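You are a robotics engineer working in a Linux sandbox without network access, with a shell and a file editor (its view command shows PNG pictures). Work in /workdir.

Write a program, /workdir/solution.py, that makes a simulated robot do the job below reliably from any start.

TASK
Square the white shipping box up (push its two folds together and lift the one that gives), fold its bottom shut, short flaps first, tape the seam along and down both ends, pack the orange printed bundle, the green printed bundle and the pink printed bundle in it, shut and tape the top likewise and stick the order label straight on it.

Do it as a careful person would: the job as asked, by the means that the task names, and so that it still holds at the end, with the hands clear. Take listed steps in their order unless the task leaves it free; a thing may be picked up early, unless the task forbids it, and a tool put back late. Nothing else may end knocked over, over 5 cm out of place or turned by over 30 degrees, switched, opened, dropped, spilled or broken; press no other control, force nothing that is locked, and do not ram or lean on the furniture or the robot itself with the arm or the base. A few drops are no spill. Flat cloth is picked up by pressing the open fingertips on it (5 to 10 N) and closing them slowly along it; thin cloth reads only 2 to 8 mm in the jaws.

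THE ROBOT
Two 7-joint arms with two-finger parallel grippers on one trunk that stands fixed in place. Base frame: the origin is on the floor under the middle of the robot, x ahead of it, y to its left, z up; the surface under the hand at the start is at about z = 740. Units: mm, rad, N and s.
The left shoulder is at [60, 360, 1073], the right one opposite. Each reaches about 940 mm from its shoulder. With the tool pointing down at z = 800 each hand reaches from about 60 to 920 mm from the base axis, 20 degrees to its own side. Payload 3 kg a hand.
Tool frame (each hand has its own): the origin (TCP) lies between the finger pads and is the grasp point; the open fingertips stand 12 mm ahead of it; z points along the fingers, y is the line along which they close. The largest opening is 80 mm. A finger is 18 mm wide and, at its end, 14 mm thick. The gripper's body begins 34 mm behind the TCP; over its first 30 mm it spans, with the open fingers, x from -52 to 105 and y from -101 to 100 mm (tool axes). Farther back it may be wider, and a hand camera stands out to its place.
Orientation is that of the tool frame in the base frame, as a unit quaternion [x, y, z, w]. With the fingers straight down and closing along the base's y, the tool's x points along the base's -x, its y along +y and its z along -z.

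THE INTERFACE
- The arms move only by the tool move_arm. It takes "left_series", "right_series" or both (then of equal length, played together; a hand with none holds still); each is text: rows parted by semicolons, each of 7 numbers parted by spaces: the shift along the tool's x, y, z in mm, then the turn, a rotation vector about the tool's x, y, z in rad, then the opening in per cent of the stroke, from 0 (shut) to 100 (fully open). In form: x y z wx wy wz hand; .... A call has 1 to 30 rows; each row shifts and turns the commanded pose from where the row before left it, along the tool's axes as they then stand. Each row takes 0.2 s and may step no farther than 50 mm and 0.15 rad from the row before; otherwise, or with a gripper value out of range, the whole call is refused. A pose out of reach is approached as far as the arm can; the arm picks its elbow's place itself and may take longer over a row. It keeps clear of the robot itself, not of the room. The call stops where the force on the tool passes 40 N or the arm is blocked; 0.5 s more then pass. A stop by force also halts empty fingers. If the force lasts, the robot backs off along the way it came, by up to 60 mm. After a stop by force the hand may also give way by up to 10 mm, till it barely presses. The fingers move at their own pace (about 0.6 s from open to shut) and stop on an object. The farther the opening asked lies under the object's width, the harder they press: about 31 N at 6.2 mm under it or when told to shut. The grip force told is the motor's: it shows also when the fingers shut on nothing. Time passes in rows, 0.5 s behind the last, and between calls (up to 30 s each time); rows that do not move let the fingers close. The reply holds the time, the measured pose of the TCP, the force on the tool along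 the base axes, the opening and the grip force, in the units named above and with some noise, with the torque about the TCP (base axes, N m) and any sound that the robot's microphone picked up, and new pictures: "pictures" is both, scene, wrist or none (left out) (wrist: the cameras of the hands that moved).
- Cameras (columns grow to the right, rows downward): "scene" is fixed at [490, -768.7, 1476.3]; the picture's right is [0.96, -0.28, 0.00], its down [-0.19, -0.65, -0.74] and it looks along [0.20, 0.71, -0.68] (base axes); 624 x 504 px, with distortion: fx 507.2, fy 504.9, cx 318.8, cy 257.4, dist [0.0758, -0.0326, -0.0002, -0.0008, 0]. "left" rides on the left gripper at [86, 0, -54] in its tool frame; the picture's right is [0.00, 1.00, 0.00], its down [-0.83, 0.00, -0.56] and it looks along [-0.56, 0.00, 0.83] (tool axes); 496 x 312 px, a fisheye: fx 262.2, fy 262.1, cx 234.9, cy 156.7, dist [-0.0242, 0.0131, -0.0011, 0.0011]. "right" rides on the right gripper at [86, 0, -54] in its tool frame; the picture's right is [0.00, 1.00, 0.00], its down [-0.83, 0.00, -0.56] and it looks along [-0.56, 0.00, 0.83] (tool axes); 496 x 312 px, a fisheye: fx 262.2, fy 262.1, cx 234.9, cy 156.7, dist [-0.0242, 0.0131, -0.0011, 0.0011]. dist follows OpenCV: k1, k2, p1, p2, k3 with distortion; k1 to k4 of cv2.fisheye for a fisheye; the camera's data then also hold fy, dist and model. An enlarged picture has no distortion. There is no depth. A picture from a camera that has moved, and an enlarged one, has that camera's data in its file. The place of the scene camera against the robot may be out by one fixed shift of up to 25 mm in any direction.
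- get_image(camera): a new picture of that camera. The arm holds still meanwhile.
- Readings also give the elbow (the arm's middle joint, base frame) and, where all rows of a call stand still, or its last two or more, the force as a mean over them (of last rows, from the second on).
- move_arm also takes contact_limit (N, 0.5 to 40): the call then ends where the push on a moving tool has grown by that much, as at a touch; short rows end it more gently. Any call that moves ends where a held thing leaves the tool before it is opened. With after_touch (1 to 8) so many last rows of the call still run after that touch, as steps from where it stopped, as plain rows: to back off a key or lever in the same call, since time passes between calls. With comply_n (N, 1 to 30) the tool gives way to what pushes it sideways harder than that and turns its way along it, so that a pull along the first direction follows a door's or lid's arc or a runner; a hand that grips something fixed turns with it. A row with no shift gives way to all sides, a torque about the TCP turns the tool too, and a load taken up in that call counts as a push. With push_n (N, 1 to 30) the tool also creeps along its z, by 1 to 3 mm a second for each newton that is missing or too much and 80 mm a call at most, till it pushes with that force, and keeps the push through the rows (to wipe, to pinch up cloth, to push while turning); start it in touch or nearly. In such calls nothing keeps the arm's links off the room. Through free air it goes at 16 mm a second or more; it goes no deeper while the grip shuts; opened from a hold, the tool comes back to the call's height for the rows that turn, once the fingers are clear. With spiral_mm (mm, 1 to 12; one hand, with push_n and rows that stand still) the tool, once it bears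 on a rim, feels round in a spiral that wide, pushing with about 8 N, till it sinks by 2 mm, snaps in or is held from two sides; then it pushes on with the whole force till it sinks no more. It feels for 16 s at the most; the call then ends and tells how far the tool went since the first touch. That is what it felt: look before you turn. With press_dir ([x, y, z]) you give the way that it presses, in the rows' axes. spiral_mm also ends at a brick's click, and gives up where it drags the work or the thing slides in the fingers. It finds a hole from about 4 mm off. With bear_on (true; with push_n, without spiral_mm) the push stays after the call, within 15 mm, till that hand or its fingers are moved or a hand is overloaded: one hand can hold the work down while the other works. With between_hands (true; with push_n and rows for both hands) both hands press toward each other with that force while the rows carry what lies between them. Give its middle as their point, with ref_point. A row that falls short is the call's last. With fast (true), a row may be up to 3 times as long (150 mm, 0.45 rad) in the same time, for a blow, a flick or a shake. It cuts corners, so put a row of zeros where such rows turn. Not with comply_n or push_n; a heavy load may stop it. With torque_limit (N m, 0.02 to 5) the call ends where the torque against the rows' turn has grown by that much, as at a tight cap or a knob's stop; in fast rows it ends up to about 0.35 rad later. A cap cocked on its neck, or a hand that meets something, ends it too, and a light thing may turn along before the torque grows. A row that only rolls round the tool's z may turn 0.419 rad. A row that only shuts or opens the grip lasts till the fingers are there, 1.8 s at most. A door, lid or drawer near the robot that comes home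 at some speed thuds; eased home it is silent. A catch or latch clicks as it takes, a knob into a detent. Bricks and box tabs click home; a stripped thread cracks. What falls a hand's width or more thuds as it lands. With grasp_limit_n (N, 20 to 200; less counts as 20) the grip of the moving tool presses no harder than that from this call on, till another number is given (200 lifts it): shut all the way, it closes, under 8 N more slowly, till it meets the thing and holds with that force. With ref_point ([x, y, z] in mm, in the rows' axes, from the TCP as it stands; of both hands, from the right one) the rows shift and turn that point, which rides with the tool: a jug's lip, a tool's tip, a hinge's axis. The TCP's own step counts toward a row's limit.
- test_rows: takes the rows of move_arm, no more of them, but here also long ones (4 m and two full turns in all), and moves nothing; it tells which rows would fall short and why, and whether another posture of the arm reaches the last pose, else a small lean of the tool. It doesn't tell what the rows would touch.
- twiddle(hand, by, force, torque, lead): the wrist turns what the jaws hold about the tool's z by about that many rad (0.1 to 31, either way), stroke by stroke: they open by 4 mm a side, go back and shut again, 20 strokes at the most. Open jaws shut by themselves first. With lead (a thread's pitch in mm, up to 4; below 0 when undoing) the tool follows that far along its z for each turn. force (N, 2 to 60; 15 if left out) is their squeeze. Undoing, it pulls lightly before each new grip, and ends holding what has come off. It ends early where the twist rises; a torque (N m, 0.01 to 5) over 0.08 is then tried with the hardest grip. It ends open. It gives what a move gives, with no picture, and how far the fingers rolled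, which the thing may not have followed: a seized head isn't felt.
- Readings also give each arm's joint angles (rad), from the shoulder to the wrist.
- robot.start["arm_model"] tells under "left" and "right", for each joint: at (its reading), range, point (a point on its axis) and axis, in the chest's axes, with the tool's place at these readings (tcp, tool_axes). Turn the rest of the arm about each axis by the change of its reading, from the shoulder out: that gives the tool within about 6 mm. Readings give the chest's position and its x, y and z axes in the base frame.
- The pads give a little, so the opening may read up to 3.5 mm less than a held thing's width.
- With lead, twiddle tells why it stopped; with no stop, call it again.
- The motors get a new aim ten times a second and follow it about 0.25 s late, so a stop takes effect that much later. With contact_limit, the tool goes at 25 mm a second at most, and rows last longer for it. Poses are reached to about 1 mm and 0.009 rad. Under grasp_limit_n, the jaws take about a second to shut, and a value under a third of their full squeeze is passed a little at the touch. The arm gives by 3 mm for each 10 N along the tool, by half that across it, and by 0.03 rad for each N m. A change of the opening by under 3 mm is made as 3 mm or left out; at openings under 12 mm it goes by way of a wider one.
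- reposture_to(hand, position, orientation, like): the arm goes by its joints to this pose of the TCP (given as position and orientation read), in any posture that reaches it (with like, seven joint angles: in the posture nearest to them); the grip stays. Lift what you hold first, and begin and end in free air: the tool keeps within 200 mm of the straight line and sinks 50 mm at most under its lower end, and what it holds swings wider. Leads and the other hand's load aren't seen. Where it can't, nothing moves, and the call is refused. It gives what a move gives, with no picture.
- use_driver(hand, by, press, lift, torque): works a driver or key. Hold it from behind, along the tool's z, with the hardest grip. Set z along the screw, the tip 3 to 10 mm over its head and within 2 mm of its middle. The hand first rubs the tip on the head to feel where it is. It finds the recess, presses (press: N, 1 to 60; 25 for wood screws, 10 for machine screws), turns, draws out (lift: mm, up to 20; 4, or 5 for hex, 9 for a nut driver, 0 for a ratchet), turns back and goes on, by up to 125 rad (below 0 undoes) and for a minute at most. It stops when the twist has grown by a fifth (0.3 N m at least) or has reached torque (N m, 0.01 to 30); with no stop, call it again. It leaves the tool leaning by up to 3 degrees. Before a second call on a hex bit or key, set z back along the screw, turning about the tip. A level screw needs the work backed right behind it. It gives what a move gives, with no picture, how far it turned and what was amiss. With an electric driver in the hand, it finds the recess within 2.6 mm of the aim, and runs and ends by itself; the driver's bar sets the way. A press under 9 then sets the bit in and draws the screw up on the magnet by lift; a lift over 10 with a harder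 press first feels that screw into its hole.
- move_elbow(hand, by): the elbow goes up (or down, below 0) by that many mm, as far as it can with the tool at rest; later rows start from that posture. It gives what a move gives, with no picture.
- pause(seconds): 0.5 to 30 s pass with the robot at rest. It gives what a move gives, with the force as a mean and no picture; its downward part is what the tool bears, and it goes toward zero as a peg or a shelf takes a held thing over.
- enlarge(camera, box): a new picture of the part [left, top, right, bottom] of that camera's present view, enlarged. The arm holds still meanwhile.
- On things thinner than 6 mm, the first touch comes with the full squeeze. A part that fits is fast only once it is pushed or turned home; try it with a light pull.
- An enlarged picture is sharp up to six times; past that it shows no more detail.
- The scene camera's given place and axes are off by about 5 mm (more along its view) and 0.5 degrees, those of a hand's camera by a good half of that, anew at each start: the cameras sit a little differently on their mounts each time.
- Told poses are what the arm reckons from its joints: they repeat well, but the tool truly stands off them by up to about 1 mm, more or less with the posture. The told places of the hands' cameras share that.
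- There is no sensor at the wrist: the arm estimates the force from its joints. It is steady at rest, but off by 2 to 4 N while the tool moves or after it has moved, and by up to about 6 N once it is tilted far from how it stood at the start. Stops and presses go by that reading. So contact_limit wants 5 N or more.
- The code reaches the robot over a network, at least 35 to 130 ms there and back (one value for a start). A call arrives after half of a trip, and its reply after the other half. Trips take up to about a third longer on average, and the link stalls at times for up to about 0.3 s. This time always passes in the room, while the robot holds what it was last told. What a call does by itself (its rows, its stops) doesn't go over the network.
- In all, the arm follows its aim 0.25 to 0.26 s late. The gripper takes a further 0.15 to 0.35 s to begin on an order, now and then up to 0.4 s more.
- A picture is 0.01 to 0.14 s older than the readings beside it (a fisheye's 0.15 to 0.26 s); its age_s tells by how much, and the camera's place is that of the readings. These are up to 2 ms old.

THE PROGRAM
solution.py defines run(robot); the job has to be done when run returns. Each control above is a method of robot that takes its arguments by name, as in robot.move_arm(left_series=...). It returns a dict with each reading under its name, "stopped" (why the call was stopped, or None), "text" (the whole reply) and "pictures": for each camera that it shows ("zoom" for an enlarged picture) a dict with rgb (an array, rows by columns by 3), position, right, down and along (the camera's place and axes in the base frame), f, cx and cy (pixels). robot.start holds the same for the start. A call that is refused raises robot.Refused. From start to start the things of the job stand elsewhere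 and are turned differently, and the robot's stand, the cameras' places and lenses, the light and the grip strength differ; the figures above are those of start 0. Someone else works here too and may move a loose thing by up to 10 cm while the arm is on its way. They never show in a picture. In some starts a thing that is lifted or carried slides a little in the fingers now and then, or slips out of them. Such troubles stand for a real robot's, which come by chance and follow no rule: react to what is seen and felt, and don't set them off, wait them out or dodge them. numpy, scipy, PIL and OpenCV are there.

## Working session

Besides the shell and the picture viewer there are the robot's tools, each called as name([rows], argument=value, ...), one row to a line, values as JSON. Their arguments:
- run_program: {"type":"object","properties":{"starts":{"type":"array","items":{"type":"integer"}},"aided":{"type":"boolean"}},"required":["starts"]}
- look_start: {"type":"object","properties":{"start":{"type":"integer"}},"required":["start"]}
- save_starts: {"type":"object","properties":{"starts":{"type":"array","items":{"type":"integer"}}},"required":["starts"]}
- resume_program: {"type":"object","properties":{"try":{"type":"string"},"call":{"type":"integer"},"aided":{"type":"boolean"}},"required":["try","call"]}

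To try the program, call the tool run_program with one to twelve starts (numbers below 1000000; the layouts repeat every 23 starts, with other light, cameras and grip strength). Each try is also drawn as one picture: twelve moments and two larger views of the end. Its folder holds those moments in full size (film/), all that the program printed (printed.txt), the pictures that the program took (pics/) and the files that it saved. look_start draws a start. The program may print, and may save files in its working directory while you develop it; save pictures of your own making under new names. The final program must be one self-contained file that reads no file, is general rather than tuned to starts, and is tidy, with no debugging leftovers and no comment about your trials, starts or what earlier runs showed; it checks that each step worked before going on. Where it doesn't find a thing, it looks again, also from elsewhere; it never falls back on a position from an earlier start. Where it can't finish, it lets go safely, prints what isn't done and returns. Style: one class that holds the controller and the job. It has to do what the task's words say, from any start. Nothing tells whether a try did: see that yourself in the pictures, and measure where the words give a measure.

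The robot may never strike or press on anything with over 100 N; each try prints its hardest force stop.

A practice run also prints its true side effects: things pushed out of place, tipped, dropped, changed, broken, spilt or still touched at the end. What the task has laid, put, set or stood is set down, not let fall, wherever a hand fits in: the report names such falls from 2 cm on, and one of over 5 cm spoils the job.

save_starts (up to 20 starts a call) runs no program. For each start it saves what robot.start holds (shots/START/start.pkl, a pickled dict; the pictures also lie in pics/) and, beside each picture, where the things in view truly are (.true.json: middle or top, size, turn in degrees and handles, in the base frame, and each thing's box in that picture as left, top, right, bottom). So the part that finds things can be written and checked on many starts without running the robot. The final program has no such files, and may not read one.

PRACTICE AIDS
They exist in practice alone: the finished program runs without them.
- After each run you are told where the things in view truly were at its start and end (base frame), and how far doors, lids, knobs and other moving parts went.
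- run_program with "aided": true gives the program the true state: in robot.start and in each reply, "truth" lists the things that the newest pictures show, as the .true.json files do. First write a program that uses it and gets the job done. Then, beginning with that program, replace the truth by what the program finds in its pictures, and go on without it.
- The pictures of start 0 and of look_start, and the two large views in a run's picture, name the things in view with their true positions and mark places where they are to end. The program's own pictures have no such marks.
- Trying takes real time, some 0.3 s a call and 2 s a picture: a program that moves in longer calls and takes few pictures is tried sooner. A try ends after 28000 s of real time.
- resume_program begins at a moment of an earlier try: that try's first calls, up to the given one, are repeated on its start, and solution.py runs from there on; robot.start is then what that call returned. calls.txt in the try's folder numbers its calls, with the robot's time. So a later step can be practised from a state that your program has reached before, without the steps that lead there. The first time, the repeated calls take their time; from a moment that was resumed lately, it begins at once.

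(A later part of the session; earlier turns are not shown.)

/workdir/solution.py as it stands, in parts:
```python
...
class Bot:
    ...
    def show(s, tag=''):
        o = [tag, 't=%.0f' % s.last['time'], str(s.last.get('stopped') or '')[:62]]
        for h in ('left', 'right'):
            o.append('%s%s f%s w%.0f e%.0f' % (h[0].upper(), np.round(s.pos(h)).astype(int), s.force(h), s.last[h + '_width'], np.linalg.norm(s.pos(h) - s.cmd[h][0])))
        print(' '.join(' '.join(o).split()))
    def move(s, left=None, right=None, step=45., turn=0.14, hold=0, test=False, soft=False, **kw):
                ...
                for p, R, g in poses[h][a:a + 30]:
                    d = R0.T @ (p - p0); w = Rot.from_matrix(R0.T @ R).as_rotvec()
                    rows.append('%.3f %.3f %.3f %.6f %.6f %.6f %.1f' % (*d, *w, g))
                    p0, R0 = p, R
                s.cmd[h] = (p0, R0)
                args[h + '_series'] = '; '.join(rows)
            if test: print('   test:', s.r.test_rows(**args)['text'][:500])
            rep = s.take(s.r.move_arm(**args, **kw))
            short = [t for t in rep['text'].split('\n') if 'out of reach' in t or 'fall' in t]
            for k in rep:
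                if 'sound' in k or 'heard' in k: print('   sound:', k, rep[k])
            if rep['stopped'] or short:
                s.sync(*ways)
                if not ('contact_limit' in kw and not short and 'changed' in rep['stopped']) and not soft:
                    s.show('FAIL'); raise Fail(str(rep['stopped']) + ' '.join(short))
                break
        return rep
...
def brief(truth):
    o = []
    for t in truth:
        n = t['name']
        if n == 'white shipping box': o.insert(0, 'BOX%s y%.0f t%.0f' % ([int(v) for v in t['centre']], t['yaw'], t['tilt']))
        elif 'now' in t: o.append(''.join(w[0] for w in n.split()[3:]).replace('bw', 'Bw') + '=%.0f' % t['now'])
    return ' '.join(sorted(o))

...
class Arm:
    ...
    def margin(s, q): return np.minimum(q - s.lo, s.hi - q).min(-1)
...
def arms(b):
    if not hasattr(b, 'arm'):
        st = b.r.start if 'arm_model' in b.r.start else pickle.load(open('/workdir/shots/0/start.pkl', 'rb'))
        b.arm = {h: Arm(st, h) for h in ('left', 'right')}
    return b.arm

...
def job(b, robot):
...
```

View /tmp/m.png

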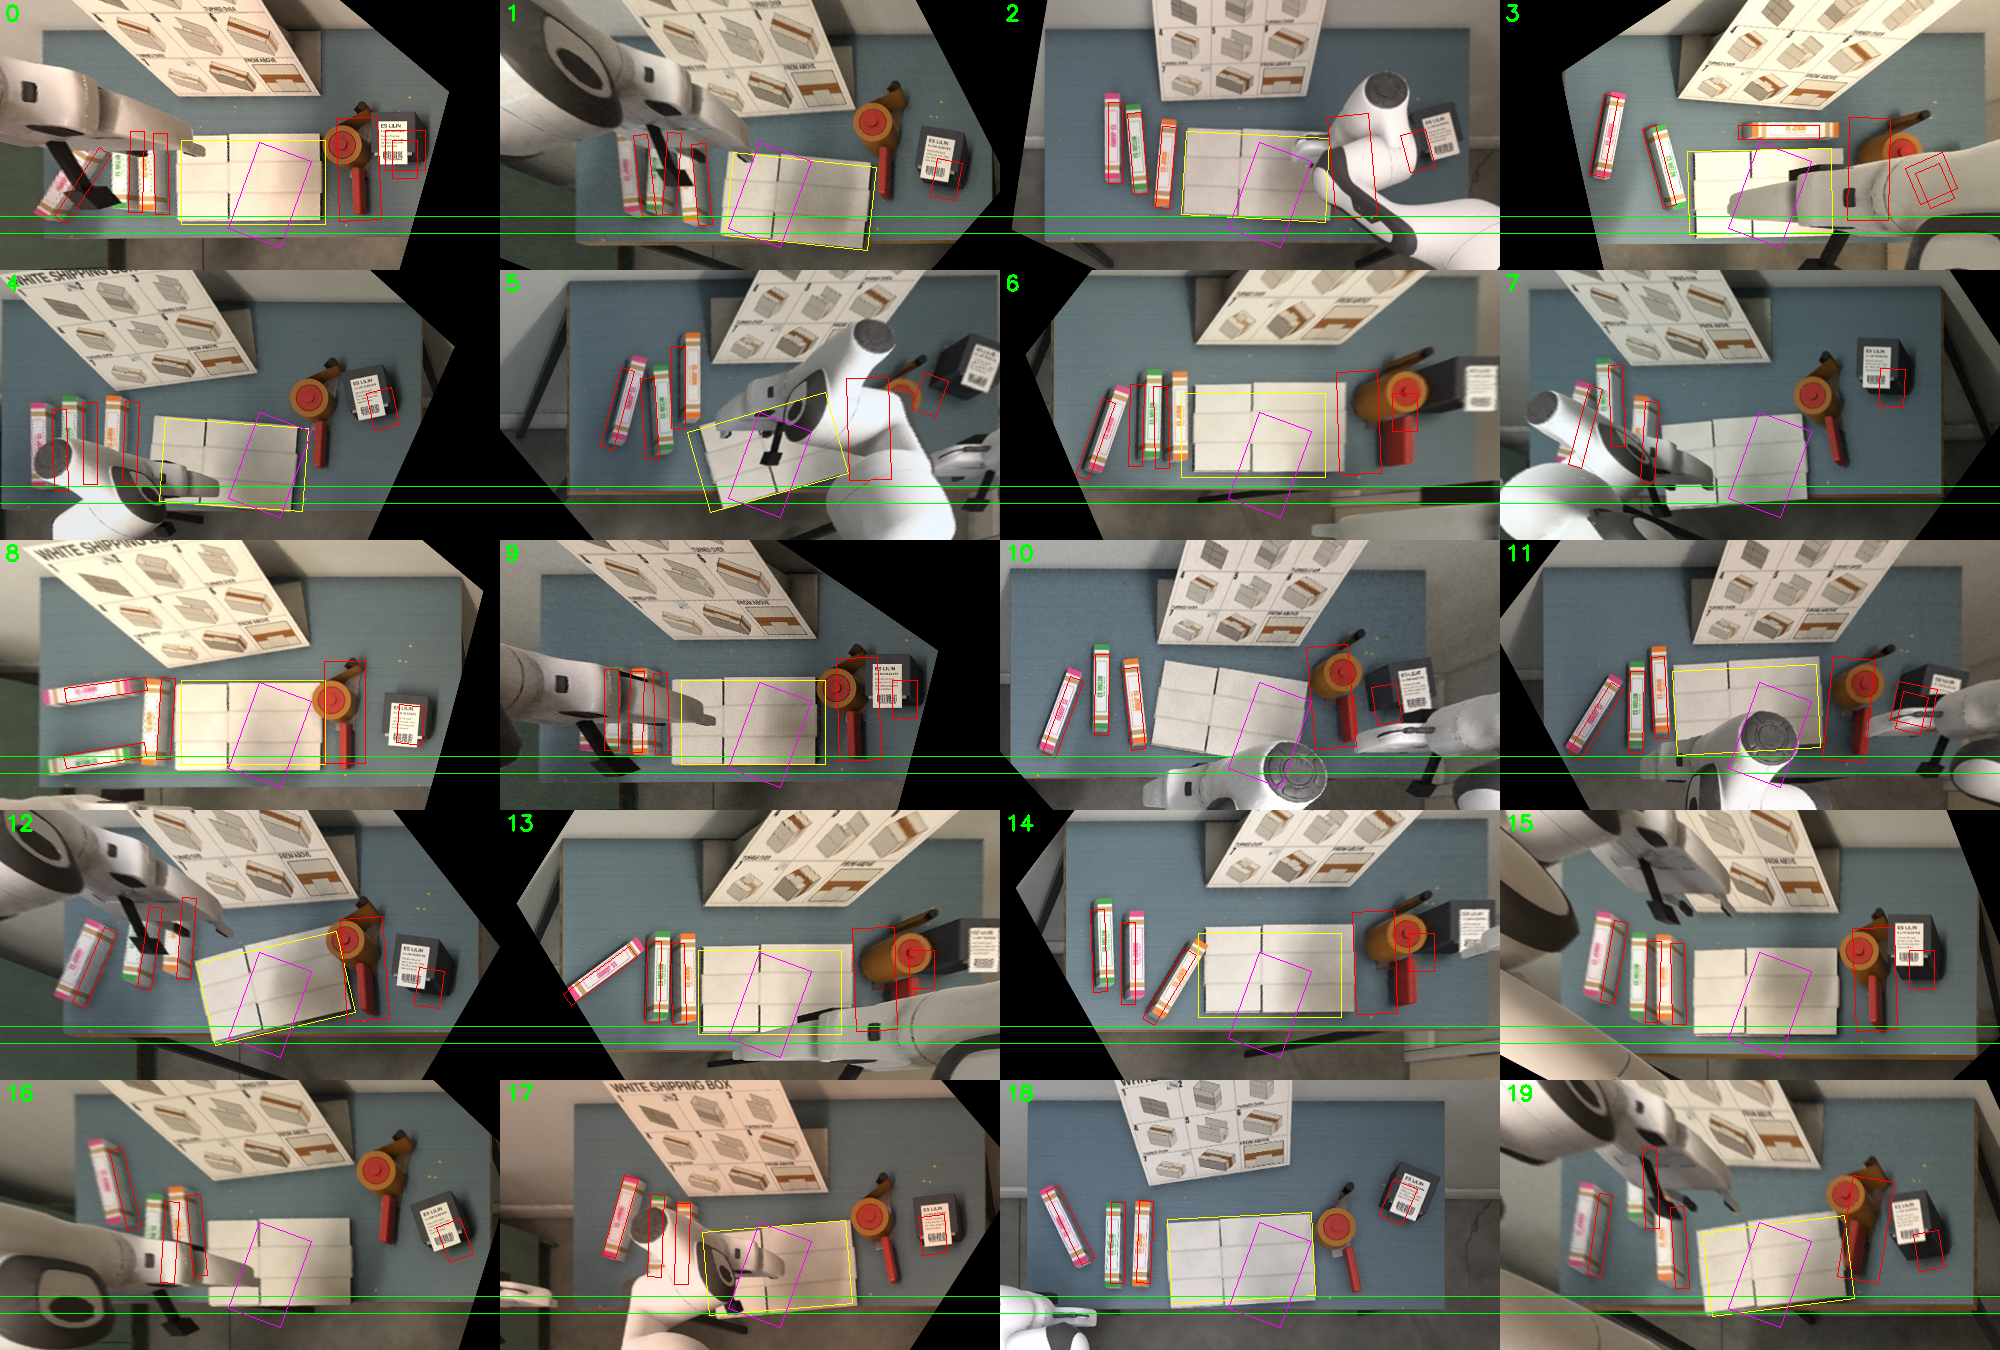

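```bash
cd /workdir; awk '/^def job/{f=1} f' runs/037_start0/solution.py; cut -c1-230 runs/037_start0/printed.txt; cut -c1-200 runs/036_start0/printed.txt | tail -9; python3 - <<'EOF'
import json,pickle,numpy as np
for s in range(20):
    st=pickle.load(open(f'shots/{s}/start.pkl','rb'))
    T=json.load(open(f'shots/{s}/pics/000_scene.true.json'))['things']
    print(s,{t['foot_top_z'][0] for t in T if 'foot_top_z' in t}, np.round(st['left_position']), np.round(st['right_position']), np.round(st['left_orientation'],2), np.round(st['right_orientation'],2), st['chest position'] if 'chest position' in st else '')
print(st.keys())
EOF
```

```text
def job(b, robot):
    t = gun(b); H = np.array(t['handles'][0]); Rg = rot(Z, t['yaw'])
    b.move(right=(H + [10, 0, 60], Rg @ DOWN, 0), hold=2); b.move(right=(H + [10, 0, 10],), step=3, contact_limit=5); b.show('top')
    b.move(right=(H + [10, 0, 60], Rg @ DOWN, 70), hold=2)
    for dx, dz, phi in ((35, 0, 0), (40, -8, 0), (40, -6, 12)):
        t = gun(b); H = np.array(t['handles'][0]); Rg = rot(Z, t['yaw'])
        R = Rg @ DOWN @ rot([0, 1, 0], -phi); P = H + Rg @ [dx, 0, dz]
        b.move(right=[(P + 50 * Z, R, 70), (P + 15 * Z,)], step=20); b.move(right=(P,), step=3, contact_limit=6); b.show('at'); P = b.pos('right')
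        b.move(right=(None, None, 0), hold=4)
        b.move(right=(P + 60 * Z,), step=6); o = [gun(b)['tilt']]
        for st in (15, 30, 45):
            b.move(right=[(P + 150 * Z,), (P + 60 * Z,)], step=st); o.append(gun(b)['tilt'])
            if o[-1] > 12: break
        print(dx, dz, phi, o, b.last['right_ft_torque']); gun_truth(b); zoom(b, 'scene', 'g%d' % phi, P + 60 * Z, 80)
        b.move(right=(P,), step=6); b.move(right=(None, None, 70), hold=3); b.move(right=(P + 100 * Z,))
top t=481 stopped in row 13 (right hand): the force on the tool changed L[ 465 204 1081] f[-2.6 3.8 -4.3] w32 e0 R[ 653 -365 798] f[-0.2 -0.3 0.7] w0 e0
at t=485 L[ 465 204 1081] f[-1.8 4.2 -4.2] w32 e0 R[ 678 -365 769] f[ 1.4 -1.5 1.3] w56 e1
35 0 0 [0, 0, 4, 18] [0.0, 0.42, -0.1]
   gun [733.0, -344.0, 812.0] 3.0 18 [[645.0, -366.0, 841.0]] in tool [ 32.9   0.2 -10.2] [-56.   17.4  19.5]
at t=505 L[ 465 204 1081] f[-2. 4. -4.6] w32 e0 R[ 684 -363 761] f[ 0.1 -0.1 -0.8] w56 e1
40 -8 0 [0, 0, 0, 10] [-0.38, 0.25, -0.18]
   gun [737.0, -342.0, 820.0] 3.0 10 [[646.0, -364.0, 837.0]] in tool [ 38.7   0.8 -15.3] [-53.5  17.5   1.1]
at t=525 L[ 465 204 1081] f[-2.7 3.4 -4.8] w32 e0 R[ 685 -360 764] f[ 0.1 -1.2 0. ] w56 e2
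40 -6 12 [0, 0, 1, 8] [0.06, 0.14, -0.18]
   gun [736.0, -338.0, 821.0] 4.0 8 [[645.0, -362.0, 835.0]] in tool [ 37.    0.2 -18.6] [-50.8  17.3  13.9]
grip0 t=444 L[ 465 204 1081] f[-2. 3.9 -4.8] w32 e0 R[ 678 -365 769] f[-0.8 -1.8 1. ] w22 e1
[np.float64(-0.11), np.float64(-0.29), np.float64(-0.33), np.float64(-0.25), np.float64(-0.22)] [-0.5  0.   0.7] 30.9
grip-6 t=455 L[ 465 204 1080] f[-1.7 4.2 -4.3] w32 e0 R[ 678 -366 763] f[ 0.9 -0.5 -0.2] w22 e1
[np.float64(-0.59), np.float64(-0.47), np.float64(-0.74), np.float64(-0.59), np.float64(-0.62)] [ 0.6 -0.9  1.1] 31.4
grip-10 t=467 L[ 465 204 1081] f[-2.5 3.9 -4.4] w32 e0 R[ 677 -365 758] f[ 0.7 0.4 -0.2] w22 e1
[np.float64(-0.07), np.float64(-0.21), np.float64(-0.18), np.float64(-0.02), np.float64(-0.19)] [ 0.4 -0.5  0.3] 30.7
end t=476 L[ 465 204 1080] f[-2.4 3.6 -4.4] w32 e0 R[ 677 -366 918] f[ 0.4 -0.2 -1.6] w56 e1
      BOX[628, -161, 866] y-19 t90 bbf=90 fbf=90 ftf=-0 lbf=94 lw=89 rbf=94 rtf=0 rw=89
   gun [735.0, -345.0, 769.0] 3.0 0 [[643.0, -366.0, 769.0]] in tool [ 34.4   1.5 149.2] [-58.5  18.2 149.5]
0 {740.0, 814.0} [ 560.  398. 1058.] [ 646. -217. 1078.] [0. 1. 0. 0.] [ 0.  1.  0. -0.] [-0.1, -0.0, 1073.1]
1 {740.0, 814.0} [ 636.  201. 1029.] [ 572. -215. 1004.] [0. 1. 0. 0.] [0. 1. 0. 0.] [-0.1, -0.0, 1073.0]
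2 {740.0, 814.0} [ 328.  683. 1027.] [ 654. -150.  984.] [0. 1. 0. 0.] [0. 1. 0. 0.] [-0.1, 0.1, 1072.9]
3 {740.0, 814.0} [ 603.  334. 1084.] [ 634. -225. 1002.] [0. 1. 0. 0.] [0. 1. 0. 0.] [0.2, 0.1, 1073.0]
4 {740.0, 814.0} [ 471.  455. 1061.] [531. -45. 998.] [0. 1. 0. 0.] [-0.  1. -0.  0.] [0.1, 0.0, 1073.0]
5 {740.0, 814.0} [ 575.  266. 1050.] [ 487. -196. 1019.] [0. 1. 0. 0.] [0. 1. 0. 0.] [0.0, -0.2, 1073.0]
6 {740.0, 814.0} [ 462.  296. 1071.] [ 530. -173. 1010.] [0. 1. 0. 0.] [0. 1. 0. 0.] [-0.1, 0.1, 1072.8]
7 {740.0, 814.0} [ 420.  334. 1069.] [482. -47. 983.] [-0.  1. -0.  0.] [0. 1. 0. 0.] [0.0, 0.1, 1073.0]
8 {740.0, 814.0} [ 472.  350. 1010.] [ 481.  -67. 1033.] [0. 1. 0. 0.] [0. 1. 0. 0.] [0.1, 0.1, 1073.0]
9 {740.0, 814.0} [ 540.  324. 1036.] [ 627. -186. 1003.] [0. 1. 0. 0.] [0. 1. 0. 0.] [0.1, -0.3, 1073.1]
10 {740.0, 814.0} [ 431.  323. 1081.] [ 539. -103. 1039.] [ 0.  1. -0.  0.] [0. 1. 0. 0.] [-0.0, -0.2, 1072.9]
11 {740.0, 814.0} [ 499.  300. 1029.] [ 590. -177.  992.] [0. 1. 0. 0.] [0. 1. 0. 0.] [0.0, 0.0, 1073.1]
12 {740.0, 814.0} [ 540.  273. 1072.] [ 662. -205.  985.] [0. 1. 0. 0.] [0. 1. 0. 0.] [0.0, 0.2, 1073.1]
13 {740.0, 814.0} [ 467.  289. 1003.] [ 522. -198.  977.] [0. 1. 0. 0.] [0. 1. 0. 0.] [-0.0, -0.0, 1073.0]
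14 {740.0, 814.0} [333. 679. 978.] [ 652. -195. 1040.] [0. 1. 0. 0.] [0. 1. 0. 0.] [0.0, -0.1, 1073.2]
15 {740.0, 814.0} [ 460.  266. 1032.] [ 670. -156.  980.] [ 0.  1.  0. -0.] [0. 1. 0. 0.] [-0.1, 0.1, 1073.0]
16 {740.0, 814.0} [ 542.  190. 1013.] [ 576. -284. 1020.] [0. 1. 0. 0.] [ 0.  1. -0.  0.] [-0.2, -0.0, 1073.1]
17 {740.0, 814.0} [ 517.  319. 1062.] [ 593. -155. 1005.] [0. 1. 0. 0.] [0. 1. 0. 0.] [0.1, -0.0, 1073.0]
18 {740.0, 814.0} [ 526.  439. 1002.] [ 407.  -54. 1077.] [0. 1. 0. 0.] [0. 1. 0. 0.] [-0.0, 0.1, 1073.0]
19 {740.0, 814.0} [ 571.  290. 1018.] [ 552. -240. 1013.] [0. 1. 0. 0.] [0. 1. 0. 0.] [0.1, 0.1, 1072.8]
dict_keys(['stopped', 'text', 'time', 'left_position', 'left_orientation', 'left_contact_force', 'left_ft_torque', 'left_width', 'left_gripper_force', 'left_joint angles', 'left_elbow', 'right_position', 'right_orientation', 'right_contact_force', 'right_ft_torque', 'right_width', 'right_gripper_force', 'right_joint angles', 'right_elbow', 'chest position', 'chest axes', 'pictures', 'arm_model'])
```

```bash
cd /workdir; cut -c1-170 runs/032_start0/printed.txt | tail -22; cut -c1-170 runs/033_start0/printed.txt;  cut -c1-170 runs/034_start0/printed.txt; cut -c1-170 runs/038_start0/printed.txt
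```

```text
up roller u150.3 n0.6 w-4.0 F u1.2 n-1.4 z-7.7 L [-0.7  2.1 10. ]  
up t=357 L[554 -54 929] f[-0.7 2.1 10. ] w48 e0 R[ 824 -152 1110] f[ 0.7 -1.7 -7.7] w22 e2
      BOX[626, -166, 866] y-20 t90 Bw=91 bbf=90 fbf=90 ftf=1 lbf=95 ltf=0 lw=89 rbf=94 rw=89
corner roller u138.9 n0.1 w10.6 F u-0.9 n-2.1 z-8.3 L [-1.   2.2 10.4]  
corner t=359 L[554 -54 929] f[-1. 2.2 10.4] w48 e0 R[ 816 -150 1124] f[-1.6 -1.7 -8.3] w22 e1
      BOX[626, -166, 866] y-20 t90 Bw=91 bbf=90 fbf=90 ftf=1 lbf=95 ltf=0 lw=89 rbf=94 rw=89
   sound: heard rip
top100 roller u100.2 n0.7 w11.2 F u-1.6 n-2.5 z-1.8 L [-0.2  1.7 10. ]  
   sound: heard rip
top50 roller u50.8 n0.4 w11.3 F u-0.3 n-2.1 z-1.4 L [0.  1.5 9.8]  
   sound: heard rip
top0 roller u1.0 n0.6 w11.1 F u-0.6 n-2.8 z-2.1 L [-0.2  1.7  9.9]  
top t=365 L[554 -54 928] f[-0.2 1.7 9.9] w48 e0 R[ 687 -101 1125] f[-1.5 -2.4 -2.1] w22 e2
      BOX[626, -166, 866] y-20 t90 Bw=91 bbf=90 fbf=90 ftf=1 lbf=95 ltf=0 lw=89 rbf=94 rtf=0 rw=89
   gun [704.0, -105.0, 1067.0] 74.0 92 [[687.0, -102.0, 1160.0]] in tool [35.2  0.4 -0.5] [-57.8  17.5   2.5]
 0.236, -0.26, 2.026, 1.957, 1.216, 0.836]
right_elbow: [206.9, -318.9, 1362.0]
right joints allow a turn about the tool's z of: [1.222, -4.363]
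chest position: [-0.4, -0.0, 1073.1]
chest axes: [[1.0, 0.0, 0.0003], [0.0, 1.0, 0.0], [-0.0003, 0.0, 1.0]]
heard: rip
stops so far: 2, the hardest at 49 N
rel t=368 L[585 147 983] f[ 0.5 2.1 -2.6] w48 e6 R[ 687 -101 1125] f[-3.3 -1.4 -5.9] w22 e2
      BOX[625, -165, 866] y-20 t90 Bw=91 bbf=90 fbf=90 lbf=95 ltf=0 lw=89 rbf=94 rtf=0 rw=89
hold t=374 L[731 -56 929] f[-8.9 3.4 23.9] w32 e7 R[ 686 -102 1125] f[-2.3 -0.5 -5.9] w22 e2
      BOX[625, -165, 866] y-20 t90 Bw=91 bbf=90 fbf=90 ftf=1 lbf=94 lw=89 rbf=94 rtf=0 rw=89
   sound: heard rip, rip
top-40 roller u-38.5 n1.3 w11.3 F u-1.2 n-2.0 z-1.1 L [-8.5  3.1 23.8]  
   sound: heard rip, rip
top-80 roller u-77.9 n0.7 w11.4 F u-1.5 n-2.0 z-2.7 L [-8.3  3.3 23.8]  
   sound: heard rip, rip
top-120 roller u-117.3 n1.5 w11.4 F u-1.3 n-1.7 z-5.0 L [-8.3  2.9 24. ]  
top-138 roller u-137.3 n1.3 w11.2 F u-2.8 n-1.2 z-5.0 L [-7.8  2.9 23.7]  
edge t=386 L[731 -56 929] f[-7.8 2.9 23.7] w32 e7 R[ 402 3 1079] f[-3.1 -0.2 -5. ] w22 e2
      BOX[625, -165, 866] y-20 t90 Bw=91 bbf=90 fbf=90 ftf=1 lbf=94 lw=89 rbf=94 rtf=0 rw=89
corner roller u-145.3 n0.7 w4.9 F u-6.8 n-3.1 z-1.6 L [-6.8  2.3 23.5]  
corner roller u-145.3 n1.9 w4.7 F u-12.7 n-2.5 z6.4 L [-5.8  2.2 22.9]  
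down-20 roller u-148.5 n9.3 w-7.7 F u-24.9 n-2.0 z17.0 L [ 5.9 -3.1 20.5]  
down-40 roller u-150.0 n9.2 w-27.7 F u-29.7 n-2.8 z15.0 L [ 9.8 -3.6 19.5]  
down-58 roller u-150.2 n9.3 w-46.8 F u-30.7 n-2.1 z13.5 L [10.9 -3.9 19.2]  
down t=394 L[736 -54 929] f[10.9 -3.9 19.2] w31 e9 R[ 374 17 1004] f[-29.6 8.5 13.5] w28 e13
      BOX[638, -168, 866] y-18 t90 Bw=90 bbf=90 fbf=90 ftf=0 lbf=94 lw=90 rbf=94 rtf=0 rw=90
[0.667, -0.093, 0.021, 2.786, 2.546, 1.21, -0.747]
corner roller u-151.8 n1.3 w-13.5 F u-2.0 n-1.6 z-8.5 L [-7.4  2.6 23.8]  
in roller u-151.4 n1.0 w-14.3 F u-3.6 n-1.6 z-8.6 L [-7.3  2.6 23.6]  
in roller u-150.9 n1.3 w-15.1 F u-5.2 n-1.8 z-8.7 L [-6.9  2.4 23.6]  
   sound: heard rip
in roller u-150.4 n1.2 w-15.0 F u-6.2 n-1.9 z-8.7 L [-6.7  2.1 23.5]  
   sound: heard rip
down-25 roller u-150.0 n1.7 w-28.2 F u-5.0 n-1.9 z-8.5 L [-6.5  2.  23.6]  
   sound: heard rip
down-40 roller u-149.5 n1.1 w-42.7 F u-5.0 n-1.2 z-8.2 L [-6.4  1.9 23.4]  
down-58 roller u-149.7 n2.2 w-61.3 F u-5.8 n-1.9 z-8.3 L [-6.5  1.9 23.9]  
down t=398 L[731 -56 928] f[-6.5 1.9 23.9] w32 e0 R[381 11 998] f[-6.1 0.2 -8.3] w22 e2
      BOX[625, -165, 866] y-20 t90 Bw=91 bbf=90 fbf=90 ftf=1 lbf=94 lw=89 rbf=94 rtf=0 rw=89
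lean45 roller u-149.1 n1.6 w-61.0 F u-3.6 n-1.2 z-9.2 L [-6.3  2.1 23.7]  
   sound: heard snap
lean40 roller u-150.7 n1.2 w-60.7 F u-5.3 n-1.9 z-8.2 L [-4.8  1.  23.5]  
lean35 roller u-154.8 n2.3 w-59.6 F u-10.0 n-1.6 z-4.2 L [-4.2  0.8 23.3]  
lean30 roller u-157.7 n3.3 w-57.9 F u-10.7 n-1.1 z-1.6 L [-3.9  0.8 23.4]  
lean25 roller u-159.6 n3.7 w-56.8 F u-12.6 n-1.5 z1.6 L [-3.4  0.5 23.2]  
lean20 roller u-161.6 n4.7 w-54.3 F u-13.2 n-1.2 z3.8 L [-3.2  0.5 23.1]  
off roller u-198.7 n1.3 w-59.2 F u-1.6 n-2.7 z-8.9 L [-4.6  1.2 23.9]  
off roller u159.4 n0.5 w-59.4 F u-2.9 n-1.1 z-7.6 L [-0.6  2.2 10.2]  
in 0 142 roller u148.9 n0.3 w-59.4 F u2.3 n-2.2 z-7.5 L [-0.9  2.4 10.3]  
    w 22.0
   sound: heard rip
up roller u147.7 n-0.2 w-26.5 F u1.3 n-2.1 z-9.0 L [-1.9  2.7 10.9]  
end t=353 L[554 -54 929] f[-1.9 2.7 10.9] w48 e1 R[ 820 -151 1088] f[ 0.5 -2.4 -9. ] w22 e2
      BOX[626, -166, 867] y-20 t90 Bw=91 bbf=90 fbf=90 ftf=1 lbf=95 ltf=0 lw=89 rbf=94 rw=89
   gun [839.0, -155.0, 1030.0] 19.0 92 [[819.0, -150.0, 1123.0]] in tool [35.1 -0.6  0.3] [-58.3  17.9   2.4]
```

```bash
mkdir -p /workdir/src && cd /workdir/src && cat > a_head.py <<'EOF'
"""Erect, tape, pack, seal and label a shipping box with two arms.

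Lengths are in mm and angles in degrees. A spot is (x, y, yaw) on the table; its
axes are u (along the thing) and n (to the left of u). A hand's pose is (place of
the TCP, rotation matrix), and a waypoint is a pose with the opening in per cent.
"""
import cv2
import numpy as np
from scipy.spatial.transform import Rotation

X, Y, Z = np.eye(3)
HANDS = ('left', 'right')
SIDE = {'left': 1, 'right': -1}
TABLE = 740.0

# The hand, in its own axes.
TIP, FINGER_HALF, FINGER_THICK = 12.0, 9.0, 14.0

# The box: lengths between its creases, and outer half sizes.
LONG, WIDE, DEEP, FLAP, CARD = 270.0, 160.0, 91.0, 80.0, 3.4
HALF_LONG, HALF_WIDE = 138.5, 83.4
# Heights of the short and the long flaps' creases, upside down and upright.
CREASES = {'bottom': (909.0, 912.0), 'top': (830.0, 832.5)}

BUNDLE = np.array([245.0, 42.0, 28.0])
COLOURS = ('orange', 'green', 'pink')

# The tape gun as it lies, from the middle of its handle.
GUN_HEIGHT = 769.0
GUN_GRIP = np.array([40.0, 0.0, -8.0])
ROLLER, ROLLER_RADIUS = np.array([235.0, -33.0, 0.0]), 12.0
TAPE_END = 58.0

LABEL = np.array([114.0, 76.0])
LABEL_HEIGHT = 815.0

# Joint angles that the arms keep near to in each kind of work.
POSTURES = {
    'home': {'left': [-0.06, -0.25, -0.06, 2.2, 0.0, 1.2, -0.12],
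             'right': [0.06, -0.25, 0.06, 2.2, 0.0, 1.2, 0.12]},
    'tip': {'left': [-0.63, -0.02, 0.42, 2.4, 1.74, 1.42, -0.82],
            'right': [0.25, -0.03, -0.39, 2.41, 1.78, 1.36, -0.83]},
    'turn': {'left': [0.09, 0.6, -0.06, 1.4, 1.25, 1.7, -2.04],
             'right': [0.14, 0.0, -0.3, 2.3, 1.45, 1.3, -2.26]},
}


def unit(vector):
    return np.asarray(vector, float) / np.linalg.norm(vector)


def turn(axis, angle):
    return Rotation.from_rotvec(unit(axis) * np.radians(angle)).as_matrix()


def cos(angle):
    return np.cos(np.radians(angle))


def sin(angle):
    return np.sin(np.radians(angle))


def frame(z, x):
    """The rotation whose z axis is z and whose x axis is nearest to x."""
    z = unit(z)
    x = unit(x - z * (x @ z))
    return np.column_stack([x, np.cross(z, x), z])


def axes(spot, height=0.0):
    """A spot's middle at some height, and its axes u and n."""
    x, y, yaw = spot[:3]
    return np.array([x, y, height]), turn(Z, yaw) @ X, turn(Z, yaw) @ Y


def downward(camera, lean=0.0, toward=None):
    """Fingers down with the camera on the given side, the wrist leaning toward a side."""
    return turn(np.cross(Z, camera if toward is None else toward), lean) @ frame(-Z, camera)


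def resting(point, normal, rotation, opening=0.0):
    """The waypoint at which the fingertips just touch a face around a point."""
    across = FINGER_THICK + 0.4 * opening
    lift = FINGER_HALF * abs(rotation[:, 0] @ normal) + across * abs(rotation[:, 1] @ normal)
    return point + lift * normal - TIP * rotation[:, 2], rotation, opening


def shifted(waypoint, shift):
    return (waypoint[0] + shift, *waypoint[1:])


EOF
cat > b_ctrl.py <<'EOF'
class Packer:
    """Drives the robot through the job. A step that cannot be done raises RuntimeError."""

    def __init__(self, robot):
        self.robot = robot
        self.reading = dict(robot.start)
        self.aim = {hand: self.pose(hand) for hand in HANDS}
        self.opening = {hand: 100.0 for hand in HANDS}
        self.heard = ''
        self.things = {}
        self.table_edge = None
        self.box = None
        self.station = None
        self.held = None

    # ------------------------------------------------------------ controller

    def pose(self, hand):
        return (np.array(self.reading[hand + '_position'], float),
                Rotation.from_quat(self.reading[hand + '_orientation']).as_matrix())

    def force(self, hand):
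        return np.array(self.reading[hand + '_contact_force'], float)

    def width(self, hand):
        return self.reading[hand + '_width']

    def note(self, reply):
        self.reading.update(reply)
        self.heard += str(reply.get('heard') or '')
        return reply

    def move(self, left=None, right=None, step=45.0, swing=8.0, settle=0, may_stop=False, **options):
        """Play waypoints with one hand or both in step; tell whether they got to the end.

        A waypoint may be short or hold None for what stays as it is. No row goes
        farther than step or turns more than swing; settle rows stand still at the end.
        """
        ways = {hand: way if isinstance(way, list) else [way]
                for hand, way in zip(HANDS, (left, right)) if way is not None}
        tracks = {hand: [(*self.aim[hand], self.opening[hand])] for hand in ways}
        for index in range(max(map(len, ways.values()))):
            legs, count = {}, 1
            for hand, way in ways.items():
                start, given = tracks[hand][-1], (*way[min(index, len(way) - 1)], None, None)
                place, rotation, opening = (old if new is None else new for old, new in zip(start, given))
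                shift = np.asarray(place, float) - start[0]
                spin = Rotation.from_matrix(start[1].T @ rotation).as_rotvec()
                legs[hand] = start, shift, spin, opening
                rows = max(np.linalg.norm(shift) / step, np.degrees(np.linalg.norm(spin)) / swing)
                count = max(count, int(np.ceil(rows)))
            for hand, (start, shift, spin, opening) in legs.items():
                tracks[hand] += [(start[0] + shift * part,
                                  start[1] @ Rotation.from_rotvec(spin * part).as_matrix(), opening)
                                 for part in np.arange(1, count + 1) / count]
        for track in tracks.values():
            track += [track[-1]] * settle
        total = len(track)
        for first in range(0, total - 1, 30):
            parts = {hand: track[first:first + 31] for hand, track in tracks.items()}
            series = {hand + '_series': self.rows(part) for hand, part in parts.items()}
            reply = self.note(self.robot.move_arm(**series, **options))
            for hand, part in parts.items():
                self.aim[hand], self.opening[hand] = part[-1][:2], part[-1][2]
            why = reply['stopped'] or ('a pose is out of reach' if 'out of reach' in reply['text'] else None)
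            if why:
                self.aim.update({hand: self.pose(hand) for hand in (HANDS if reply['stopped'] else ways)})
                if not may_stop:
                    raise RuntimeError(why)
                return False
        return True

    @staticmethod
    def rows(track):
        return '; '.join(
            '%.3f %.3f %.3f %.6f %.6f %.6f %.1f' % (
                *(before.T @ (place - origin)), *Rotation.from_matrix(before.T @ rotation).as_rotvec(), opening)
            for (origin, before, _), (place, rotation, opening) in zip(track, track[1:]))

    def both(self, waypoint, stages, **options):
        """Move both hands through waypoint(hand, *stage) for each stage."""
        return self.move(*([waypoint(hand, *stage) for stage in stages] for hand in HANDS), **options)

    def grip(self, opening, *hands):
        self.move(**{hand: (None, None, opening) for hand in hands}, settle=4, may_stop=True)

    def rise(self, height, *hands, **options):
        """Take hands straight up to at least this height."""
        self.move(**{hand: (np.maximum(self.aim[hand][0], [-np.inf, -np.inf, height]),)
                     for hand in hands or HANDS}, **options)

    def wait(self, seconds):
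        self.note(self.robot.pause(seconds=seconds))

    def repose(self, hand, waypoint, posture):
        self.note(self.robot.reposture_to(
            hand=hand, position=waypoint[0].tolist(),
            orientation=Rotation.from_matrix(waypoint[1]).as_quat().tolist(), like=POSTURES[posture][hand]))
        self.aim[hand] = self.pose(hand)

    def go_home(self, *hands):
        hands = hands or HANDS
        self.rise(1100.0, *hands, may_stop=True)
        for hand in hands:
            self.repose(hand, (np.array([520.0, 300.0 * SIDE[hand], 1130.0]), downward(-X)), 'home')

    def hover(self, centre, side, apart, height):
        """Hold both hands above a thing, their cameras looking in from two sides."""
        self.both(lambda hand: (centre + SIDE[hand] * apart * side + (height - centre[2]) * Z,
                                downward(SIDE[hand] * side), None), [()], settle=1)

EOF
cat > d_job.py <<'EOF'
    # ------------------------------------------------------------ squaring up

    def lay_out(self):
        """Slide the flat box under two fingertips to where both folds are free."""
        self.look_at_flat()
        goal = self.place_for_flat()

        def press(hand, spot, height):
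            centre, u, _ = axes(spot, height)
            return resting(centre - SIDE[hand] * 120.0 * u, Z, downward(-SIDE[hand] * u))

        self.both(press, [(self.box, 900.0), (self.box, 770.0)])
        self.both(press, [(self.box, TABLE + 4.0)], step=5.0, settle=2)
        self.both(press, [(goal, TABLE + 4.0)], step=8.0, swing=2.0, settle=1)
        self.both(press, [(goal, 770.0)], step=10.0)
        self.box = goal
        self.look_at_flat()

    def open_flat(self):
        """Push the folds together, lift the one that gives and bend the creases past square."""
        centre, u, n = axes(self.box, TABLE + 3.0)
        hinge = centre - (WIDE - LONG) / 2 * u

        def on_fold(hand, long_up, short_up, squeeze, lean=0.0, slide=0.0, lift=0.0):
            pivot = hinge + slide * u + lift * Z
            short = cos(short_up) * u + sin(short_up) * Z
            folds = {'left': pivot + LONG * (sin(long_up) * Z - cos(long_up) * u), 'right': pivot + WIDE * short}
            inward = SIDE[hand] * unit(folds['right'] - folds['left'])
            spread = long_up + short_up
            point = folds[hand] + (squeeze - 1.2 * CARD * sin(spread / 2)) * inward
            if hand == 'left':
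                rotation, above_tip = downward(-u, lean), 1.0
                point = point + np.interp(spread, [60, 100], [0, 8]) * short
            else:
                rotation, above_tip = downward(u, np.interp(spread, [100, 130], [0, 8])), 4.0
            return point + rotation @ [FINGER_HALF, 0.0, above_tip - TIP], rotation, 0.0

        self.both(on_fold, [(0, 2, -9, 0, 0, 120), (0, 2, -9, 0, 0, 30)])
        self.both(on_fold, [(0, 2, -9)], step=8.0)
        self.both(on_fold, [(0, 2, 10)], step=3.0, settle=1)
        self.both(on_fold, [(0, 6, 10), (0, 12, 9), (0, 20, 6), (4, 22, 6)], step=4.0)
        self.both(on_fold, [(10, 30, 3, 0, 10), (15, 35, 3, 0, 20), (25, 45, 3, 10, 40), (35, 55, 3, 20, 60),
                            (42, 65, 3, 28, 80)], step=8.0, settle=1)
        self.trace('open107')
        self.both(on_fold, [(46, 74, 3, 35, 80), (50, 80, 3, 40, 80)], step=8.0, settle=1)
        self.trace('open130')
        self.wait(30)
        self.both(on_fold, [(42, 75, 2, 35, 80), (30, 72, 2, 28, 80), (20, 68, 2, 20, 80)], step=8.0, settle=1)
        self.trace('back88')
        self.both(on_fold, [(10, 64, 2, 10, 80), (1, 60, 2, 5, 80)], step=8.0, settle=1)
        self.trace('down')
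        self.move(left=shifted(self.aim['left'], -14 * u),
                  right=[on_fold('right', 1, 60, -12, 0, 80)], step=4.0)
        self.move(left=shifted(self.aim['left'], 200 * Z), right=shifted(self.aim['right'], 30 * u + 150 * Z), step=20.0)
        self.box = np.array([*(hinge + (80 - LONG / 2) * u)[:2], self.box[2]])
        self.trace('free')

EOF
cat > z_dev.py <<'EOF'

import pickle, os
np.set_printoptions(precision=1, suppress=True, linewidth=200)
class Proxy:
    def __init__(s, robot, n): s.r, s.n, s.Refused, s.start = robot, n, robot.Refused, robot.start
    def __getattr__(s, name):
        f = getattr(s.r, name)
        def g(**k):
            s.n += 1
            return f(**k)
        return g
def brief(truth):
    o = []
    for t in truth:
        n = t['name']
        if n == 'white shipping box': o.insert(0, 'BOX%s y%.0f t%.0f' % ([int(v) for v in t['centre']], t['yaw'], t['tilt']))
        elif 'now' in t: o.append(''.join(w[0] for w in n.split()[3:]).replace('bw', 'Bw') + '=%.0f' % t['now'])
    return ' '.join(sorted(o))
class Dev(Packer):
    k = 0; T = {}; margin = {}
    def note(s, reply):
        r = super().note(reply)
        if 'truth' in reply: s.T = {**s.T, **{t['name']: t for t in reply['truth']}}; s.seen = reply['truth']
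        lo, hi = np.array([-2.86,-1.73,-2.86,0.1,-2.86,-0.58,-3.65]), np.array([2.86,1.73,2.86,3.04,2.86,3.12,2.08])
        for h in HANDS:
            if h + '_joint angles' in reply:
                q = np.array(reply[h + '_joint angles']); m = np.minimum(q - lo, hi - q)
                if m.min() < s.margin.get(h, (9,))[0]: s.margin[h] = (round(m.min(), 2), 'j%d' % (m.argmin() + 1), s.robot.n)
        if reply.get('stopped') and 'changed' not in reply['stopped'] or 'out of reach' in reply['text']: print('  !! call', s.robot.n, reply.get('stopped'), [t[:200] for t in reply['text'].split('\n') if 'out of reach' in t])
        if 'thud' in str(reply.get('heard')): print('  !! thud at', s.robot.n)
        return r
    def show(s, tag):
        o = [tag, '#%d' % s.robot.n, 't=%.0f' % s.reading['time']]
        for h in HANDS: o.append('%s%s f%s w%.0f' % (h[0].upper(), np.round(s.pose(h)[0]).astype(int), s.force(h), s.width(h)))
        print(' '.join(' '.join(o).split()))
    def trace(s, tag, pic=None):
        s.show(tag)
        if TRACE if pic is None else pic:
            rep = s.note(s.robot.get_image(camera='scene')); s.k += 1
            cv2.imwrite('s%02d_%s.png' % (s.k, tag), rep['pictures']['scene']['rgb'][:, :, ::-1])
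            if 'truth' in rep: print('     ', brief(rep['truth']))
    def save(s, tag, hands=HANDS, **extra):
        P = {h: s.note(s.robot.get_image(camera=h))['pictures'][h] for h in hands}
        s.k += 1
        pickle.dump(dict(pictures=P, truth=s.T, reading={k: v for k, v in s.reading.items() if k not in ('pictures', 'arm_model')}, box=s.box, **extra), open('v%02d_%s.pkl' % (s.k, tag), 'wb'))
#AIDS
def run(robot):
    first, n = 0, 0
    if RESUME:
        n, d = pickle.load(open('/workdir/runs/%s/at_%s.pkl' % RESUME, 'rb')); first = [a for a, *_ in STEPS].index(RESUME[1])
    p = Dev(Proxy(robot, n))
    if RESUME: p.__dict__.update(d)
    for name, fn, *args in STEPS[first:]:
        pickle.dump((p.robot.n, {k: v for k, v in p.__dict__.items() if k != 'robot'}), open('at_%s.pkl' % name, 'wb'))
        print('==', name, 'call', p.robot.n, p.margin); p.margin = {}
        if name == STOP: return
        try: getattr(p, fn)(*args)
        except (RuntimeError, robot.Refused) as e:
            import traceback
            print('FAILED', e, [(f.name, f.lineno) for f in traceback.extract_tb(e.__traceback__)][1:]); p.trace('failed', True); print([p.reading[h + '_joint angles'] for h in HANDS]); return
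    print('== end', p.robot.n, p.margin)
EOF
cat > y_aids.py <<'EOF'
    def survey(s):
        s.go_home(); s.save('survey')
        s.note(s.robot.get_image(camera='scene'))
        for c in COLOURS: t = s.T[c + ' printed bundle']; s.things[c] = np.array([*t['centre'][:2], t['yaw']])
        t = s.T['red tape gun']; s.things['gun'] = np.array([*t['handles'][0][:2], t['yaw']])
        t = s.T['order label']; s.things['label'] = np.array([*t['centre'][:2], t['yaw'] + 90])
        s.box = s.true_flat(); s.table_edge = 541. if s.T['white shipping box']['centre'][0] < 750 else 591.
    def true_flat(s):
        t = s.T['white shipping box']; c, u, n = axes([*t['centre'][:2], t['yaw']]); return np.array([*(c + 80 * u)[:2], t['yaw']])
    def look_at_flat(s):
        c, u, n = axes(s.box); s.hover(c, -u, 150., 1030.); s.save('flat'); s.box = s.true_flat(); print('   flat', s.box)
    def place_for_flat(s):
        return np.array([s.table_edge + 65, s.box[1], -90.])
EOF
cat > /workdir/dev/mk.py <<'EOF'
import sys, glob, pickle
# usage: mk.py [stop=..] [resume=try:step] [trace=0/1] [aids=0/1]
o = dict(a.split('=') for a in sys.argv[1:])
src = ''.join(open(f).read() for f in sorted(glob.glob('/workdir/src/[a-x]_*.py')))
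res = tuple(o['resume'].split(':')) if 'resume' in o else None
dev = open('/workdir/src/z_dev.py').read().replace('#AIDS', open('/workdir/src/y_aids.py').read())
src += '\nRESUME = %r\nSTOP = %r\nTRACE = %s\n' % (res, o.get('stop'), o.get('trace', '1')) + open('/workdir/dev/steps.py').read() + dev
open('/workdir/solution.py', 'w').write(src); compile(src, 'solution.py', 'exec')
if res: print('resume', res[0], 'call', pickle.load(open('/workdir/runs/%s/at_%s.pkl' % res, 'rb'))[0])
EOF
cat > /workdir/dev/steps.py <<'EOF'
STEPS = [('survey', 'survey'), ('lay', 'lay_out'), ('open', 'open_flat'), ('tip', 'stand_up'), ('square', 'square'), ('short', 'fold_short_bottom'), ('carry', 'carry_to_station'),
         ('long', 'fold_long_bottom'), ('tape1', 'tape', 'bottom'), ('flip', 'turn_over'), ('splay', 'spread'), ('orange', 'pack', 'orange'), ('green', 'pack', 'green'), ('pink', 'pack', 'pink'),
         ('top', 'fold_top'), ('tape2', 'tape', 'top'), ('label', 'stick_label')]
EOF
cd /workdir; python3 dev/mk.py stop=tip
```

```text
(no output)
```

run_program(starts=[0], aided=true)

```text
start 0: the program ran to its end; ended at 79 s after 33 calls; force stops 0; side effects: none; picture: runs/048_start0/film.png
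truly, at the start (base frame, mm): white shipping box middle [703.0, 70.0, 742.0], turned -90.0 degrees; orange printed bundle middle [728.0, 265.0, 754.0], turned 1.0 degrees; white shipping box inside top [663.0, 70.0, 823.0], turned -90.0 degrees; green printed bundle middle [734.0, 340.0, 754.0], turned -1.0 degrees; pink printed bundle middle [692.0, 502.0, 754.0], turned 147.0 degrees; order label middle [773.0, -465.0, 815.0], turned -90.0 degrees; white shipping box right bottom flap middle [621.0, -145.0, 745.0], turned to -0.0 degrees (shut 90.0, open 0.0); white shipping box right wall middle [703.0, -145.0, 745.0], turned to 2.0 degrees (shut 90.0, open 0.0); red tape gun middle [742.0, -326.0, 769.0], turned 2.0 degrees; white shipping box back bottom flap middle [617.0, -90.0, 751.0], turned to 0.0 degrees (shut 90.0, open 0.0); white shipping box back wall middle [703.0, -90.0, 751.0], turned to 178.0 degrees (shut 90.0, open 0.0); white shipping box right top flap middle [785.0, -145.0, 745.0], turned to -0.0 degrees (shut 90.0, open 0.0); white shipping box back top flap middle [789.0, -90.0, 751.0], turned to 0.0 degrees (shut 90.0, open 0.0); white shipping box left bottom flap middle [621.0, 125.0, 748.0], turned to 0.0 degrees (shut 90.0, open 0.0); label feeder middle [799.0, -465.0, 777.0], turned -90.0 degrees; white shipping box left wall middle [703.0, 125.0, 748.0], turned to 2.0 degrees (shut 90.0, open 0.0)
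truly, at the end (base frame, mm): white shipping box middle [605.0, -9.0, 742.0], turned -90.0 degrees; orange printed bundle middle [728.0, 265.0, 754.0], turned 1.0 degrees; white shipping box inside top [565.0, -9.0, 823.0], turned -90.0 degrees; green printed bundle middle [734.0, 340.0, 754.0], turned -1.0 degrees; pink printed bundle middle [692.0, 502.0, 754.0], turned 147.0 degrees; order label middle [773.0, -465.0, 815.0], turned -90.0 degrees; white shipping box left top flap middle [687.0, 84.0, 812.0], turned to 1.5 degrees (shut 90.0, open 0.0); white shipping box left wall middle [605.0, 85.0, 812.0], turned to 57.7 degrees (shut 90.0, open 0.0); white shipping box left bottom flap middle [522.0, 84.0, 812.0], turned to 0.0 degrees (shut 90.0, open 0.0); white shipping box back top flap middle [692.0, -94.0, 880.0], turned to 0.4 degrees (shut 90.0, open 0.0); white shipping box right top flap middle [688.0, -187.0, 811.0], turned to 1.3 degrees (shut 90.0, open 0.0); white shipping box back wall middle [605.0, -95.0, 881.0], turned to 122.3 degrees (shut 90.0, open 0.0); white shipping box front top flap middle [691.0, -9.0, 742.0], turned to 0.1 degrees (shut 90.0, open 0.0); white shipping box right wall middle [606.0, -189.0, 810.0], turned to 57.7 degrees (shut 90.0, open 0.0); red tape gun middle [742.0, -326.0, 769.0], turned 2.0 degrees; white shipping box back bottom flap middle [519.0, -95.0, 881.0], turned to -0.1 degrees (shut 90.0, open 0.0)
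truly, parts that move: white shipping box right bottom flap turns from 90 (shut) to 0 (open) degrees: -0 at the start, -0 to 1.2 on the way, 1 at the end; white shipping box right wall turns from 90 (shut) to 0 (open) degrees: 2 at the start, 2 to 129.3 on the way, 57.7 at the end; white shipping box back bottom flap turns from 90 (shut) to 0 (open) degrees: 0 at the start, -0.1 to 0 on the way, -0.1 at the end; white shipping box back wall turns from 90 (shut) to 0 (open) degrees: 178 at the start, 50.7 to 178 on the way, 122.3 at the end; white shipping box right top flap turns from 90 (shut) to 0 (open) degrees: -0 at the start, -0 to 2.1 on the way, 1.3 at the end; white shipping box back top flap turns from 90 (shut) to 0 (open) degrees: 0 at the start, -0.2 to 0.4 on the way, 0.4 at the end; white shipping box left bottom flap turns from 90 (shut) to 0 (open) degrees: 0 at the start, 0 to 0 on the way, 0 at the end; white shipping box left wall turns from 90 (shut) to 0 (open) degrees: 2 at the start, 2 to 129.3 on the way, 57.7 at the end
== survey call 0 {}
== lay call 6 {'left': (np.float64(0.81), 'j4', 3), 'right': (np.float64(0.81), 'j4', 3)}
   flat [703. -10. -90.]
   flat [703. -10. -90.]
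== open call 16 {'left': (np.float64(0.85), 'j2', 11), 'right': (np.float64(0.88), 'j2', 11)}
open107 #22 t=35 L[702 65 936] f[-0.7 2.5 -3. ] w0 R[ 701 -222 895] f[-0.1 -1. -1.5] w0
      Bw=73 bbf=-0 btf=0 ftf=-0 lbf=0 ltf=4 lw=107 rbf=1 rtf=2 rw=107
open130 #24 t=37 L[701 42 960] f[-0.8 2.5 -4.1] w0 R[ 702 -183 907] f[ 0.3 -1.3 -0.1] w0
      Bw=51 bbf=-0 btf=-0 ftf=-0 lbf=0 ltf=3 lw=129 rbf=1 rtf=1 rw=129
back88 #27 t=72 L[701 120 847] f[-1.7 1.3 -1.2] w0 R[ 702 -215 900] f[ 1.5 -1. 2.5] w0
      BOX[607, -17, 790] y-90 t21 Bw=92 btf=0 ftf=-0 lbf=0 ltf=2 lw=88 rbf=1 rtf=1 rw=88
down #29 t=75 L[701 136 758] f[0.5 1.6 3.6] w0 R[ 701 -234 890] f[ 1.9 -2.2 2.6] w0
      BOX[605, -9, 742] y-90 t0 Bw=122 btf=0 ftf=0 lbf=0 ltf=4 lw=58 rbf=1 rtf=2 rw=58
free #32 t=79 L[702 149 957] f[-0.7 0.8 -1.6] w0 R[ 702 -276 1044] f[ 0.2 -0.1 -1.3] w0
      BOX[605, -9, 742] y-90 t0 Bw=122 bbf=-0 btf=0 ftf=0 lbf=0 ltf=2 lw=58 rtf=1 rw=58
== tip call 33 {'left': (np.float64(0.88), 'j2', 29), 'right': (np.float64(0.93), 'j2', 19)}
```

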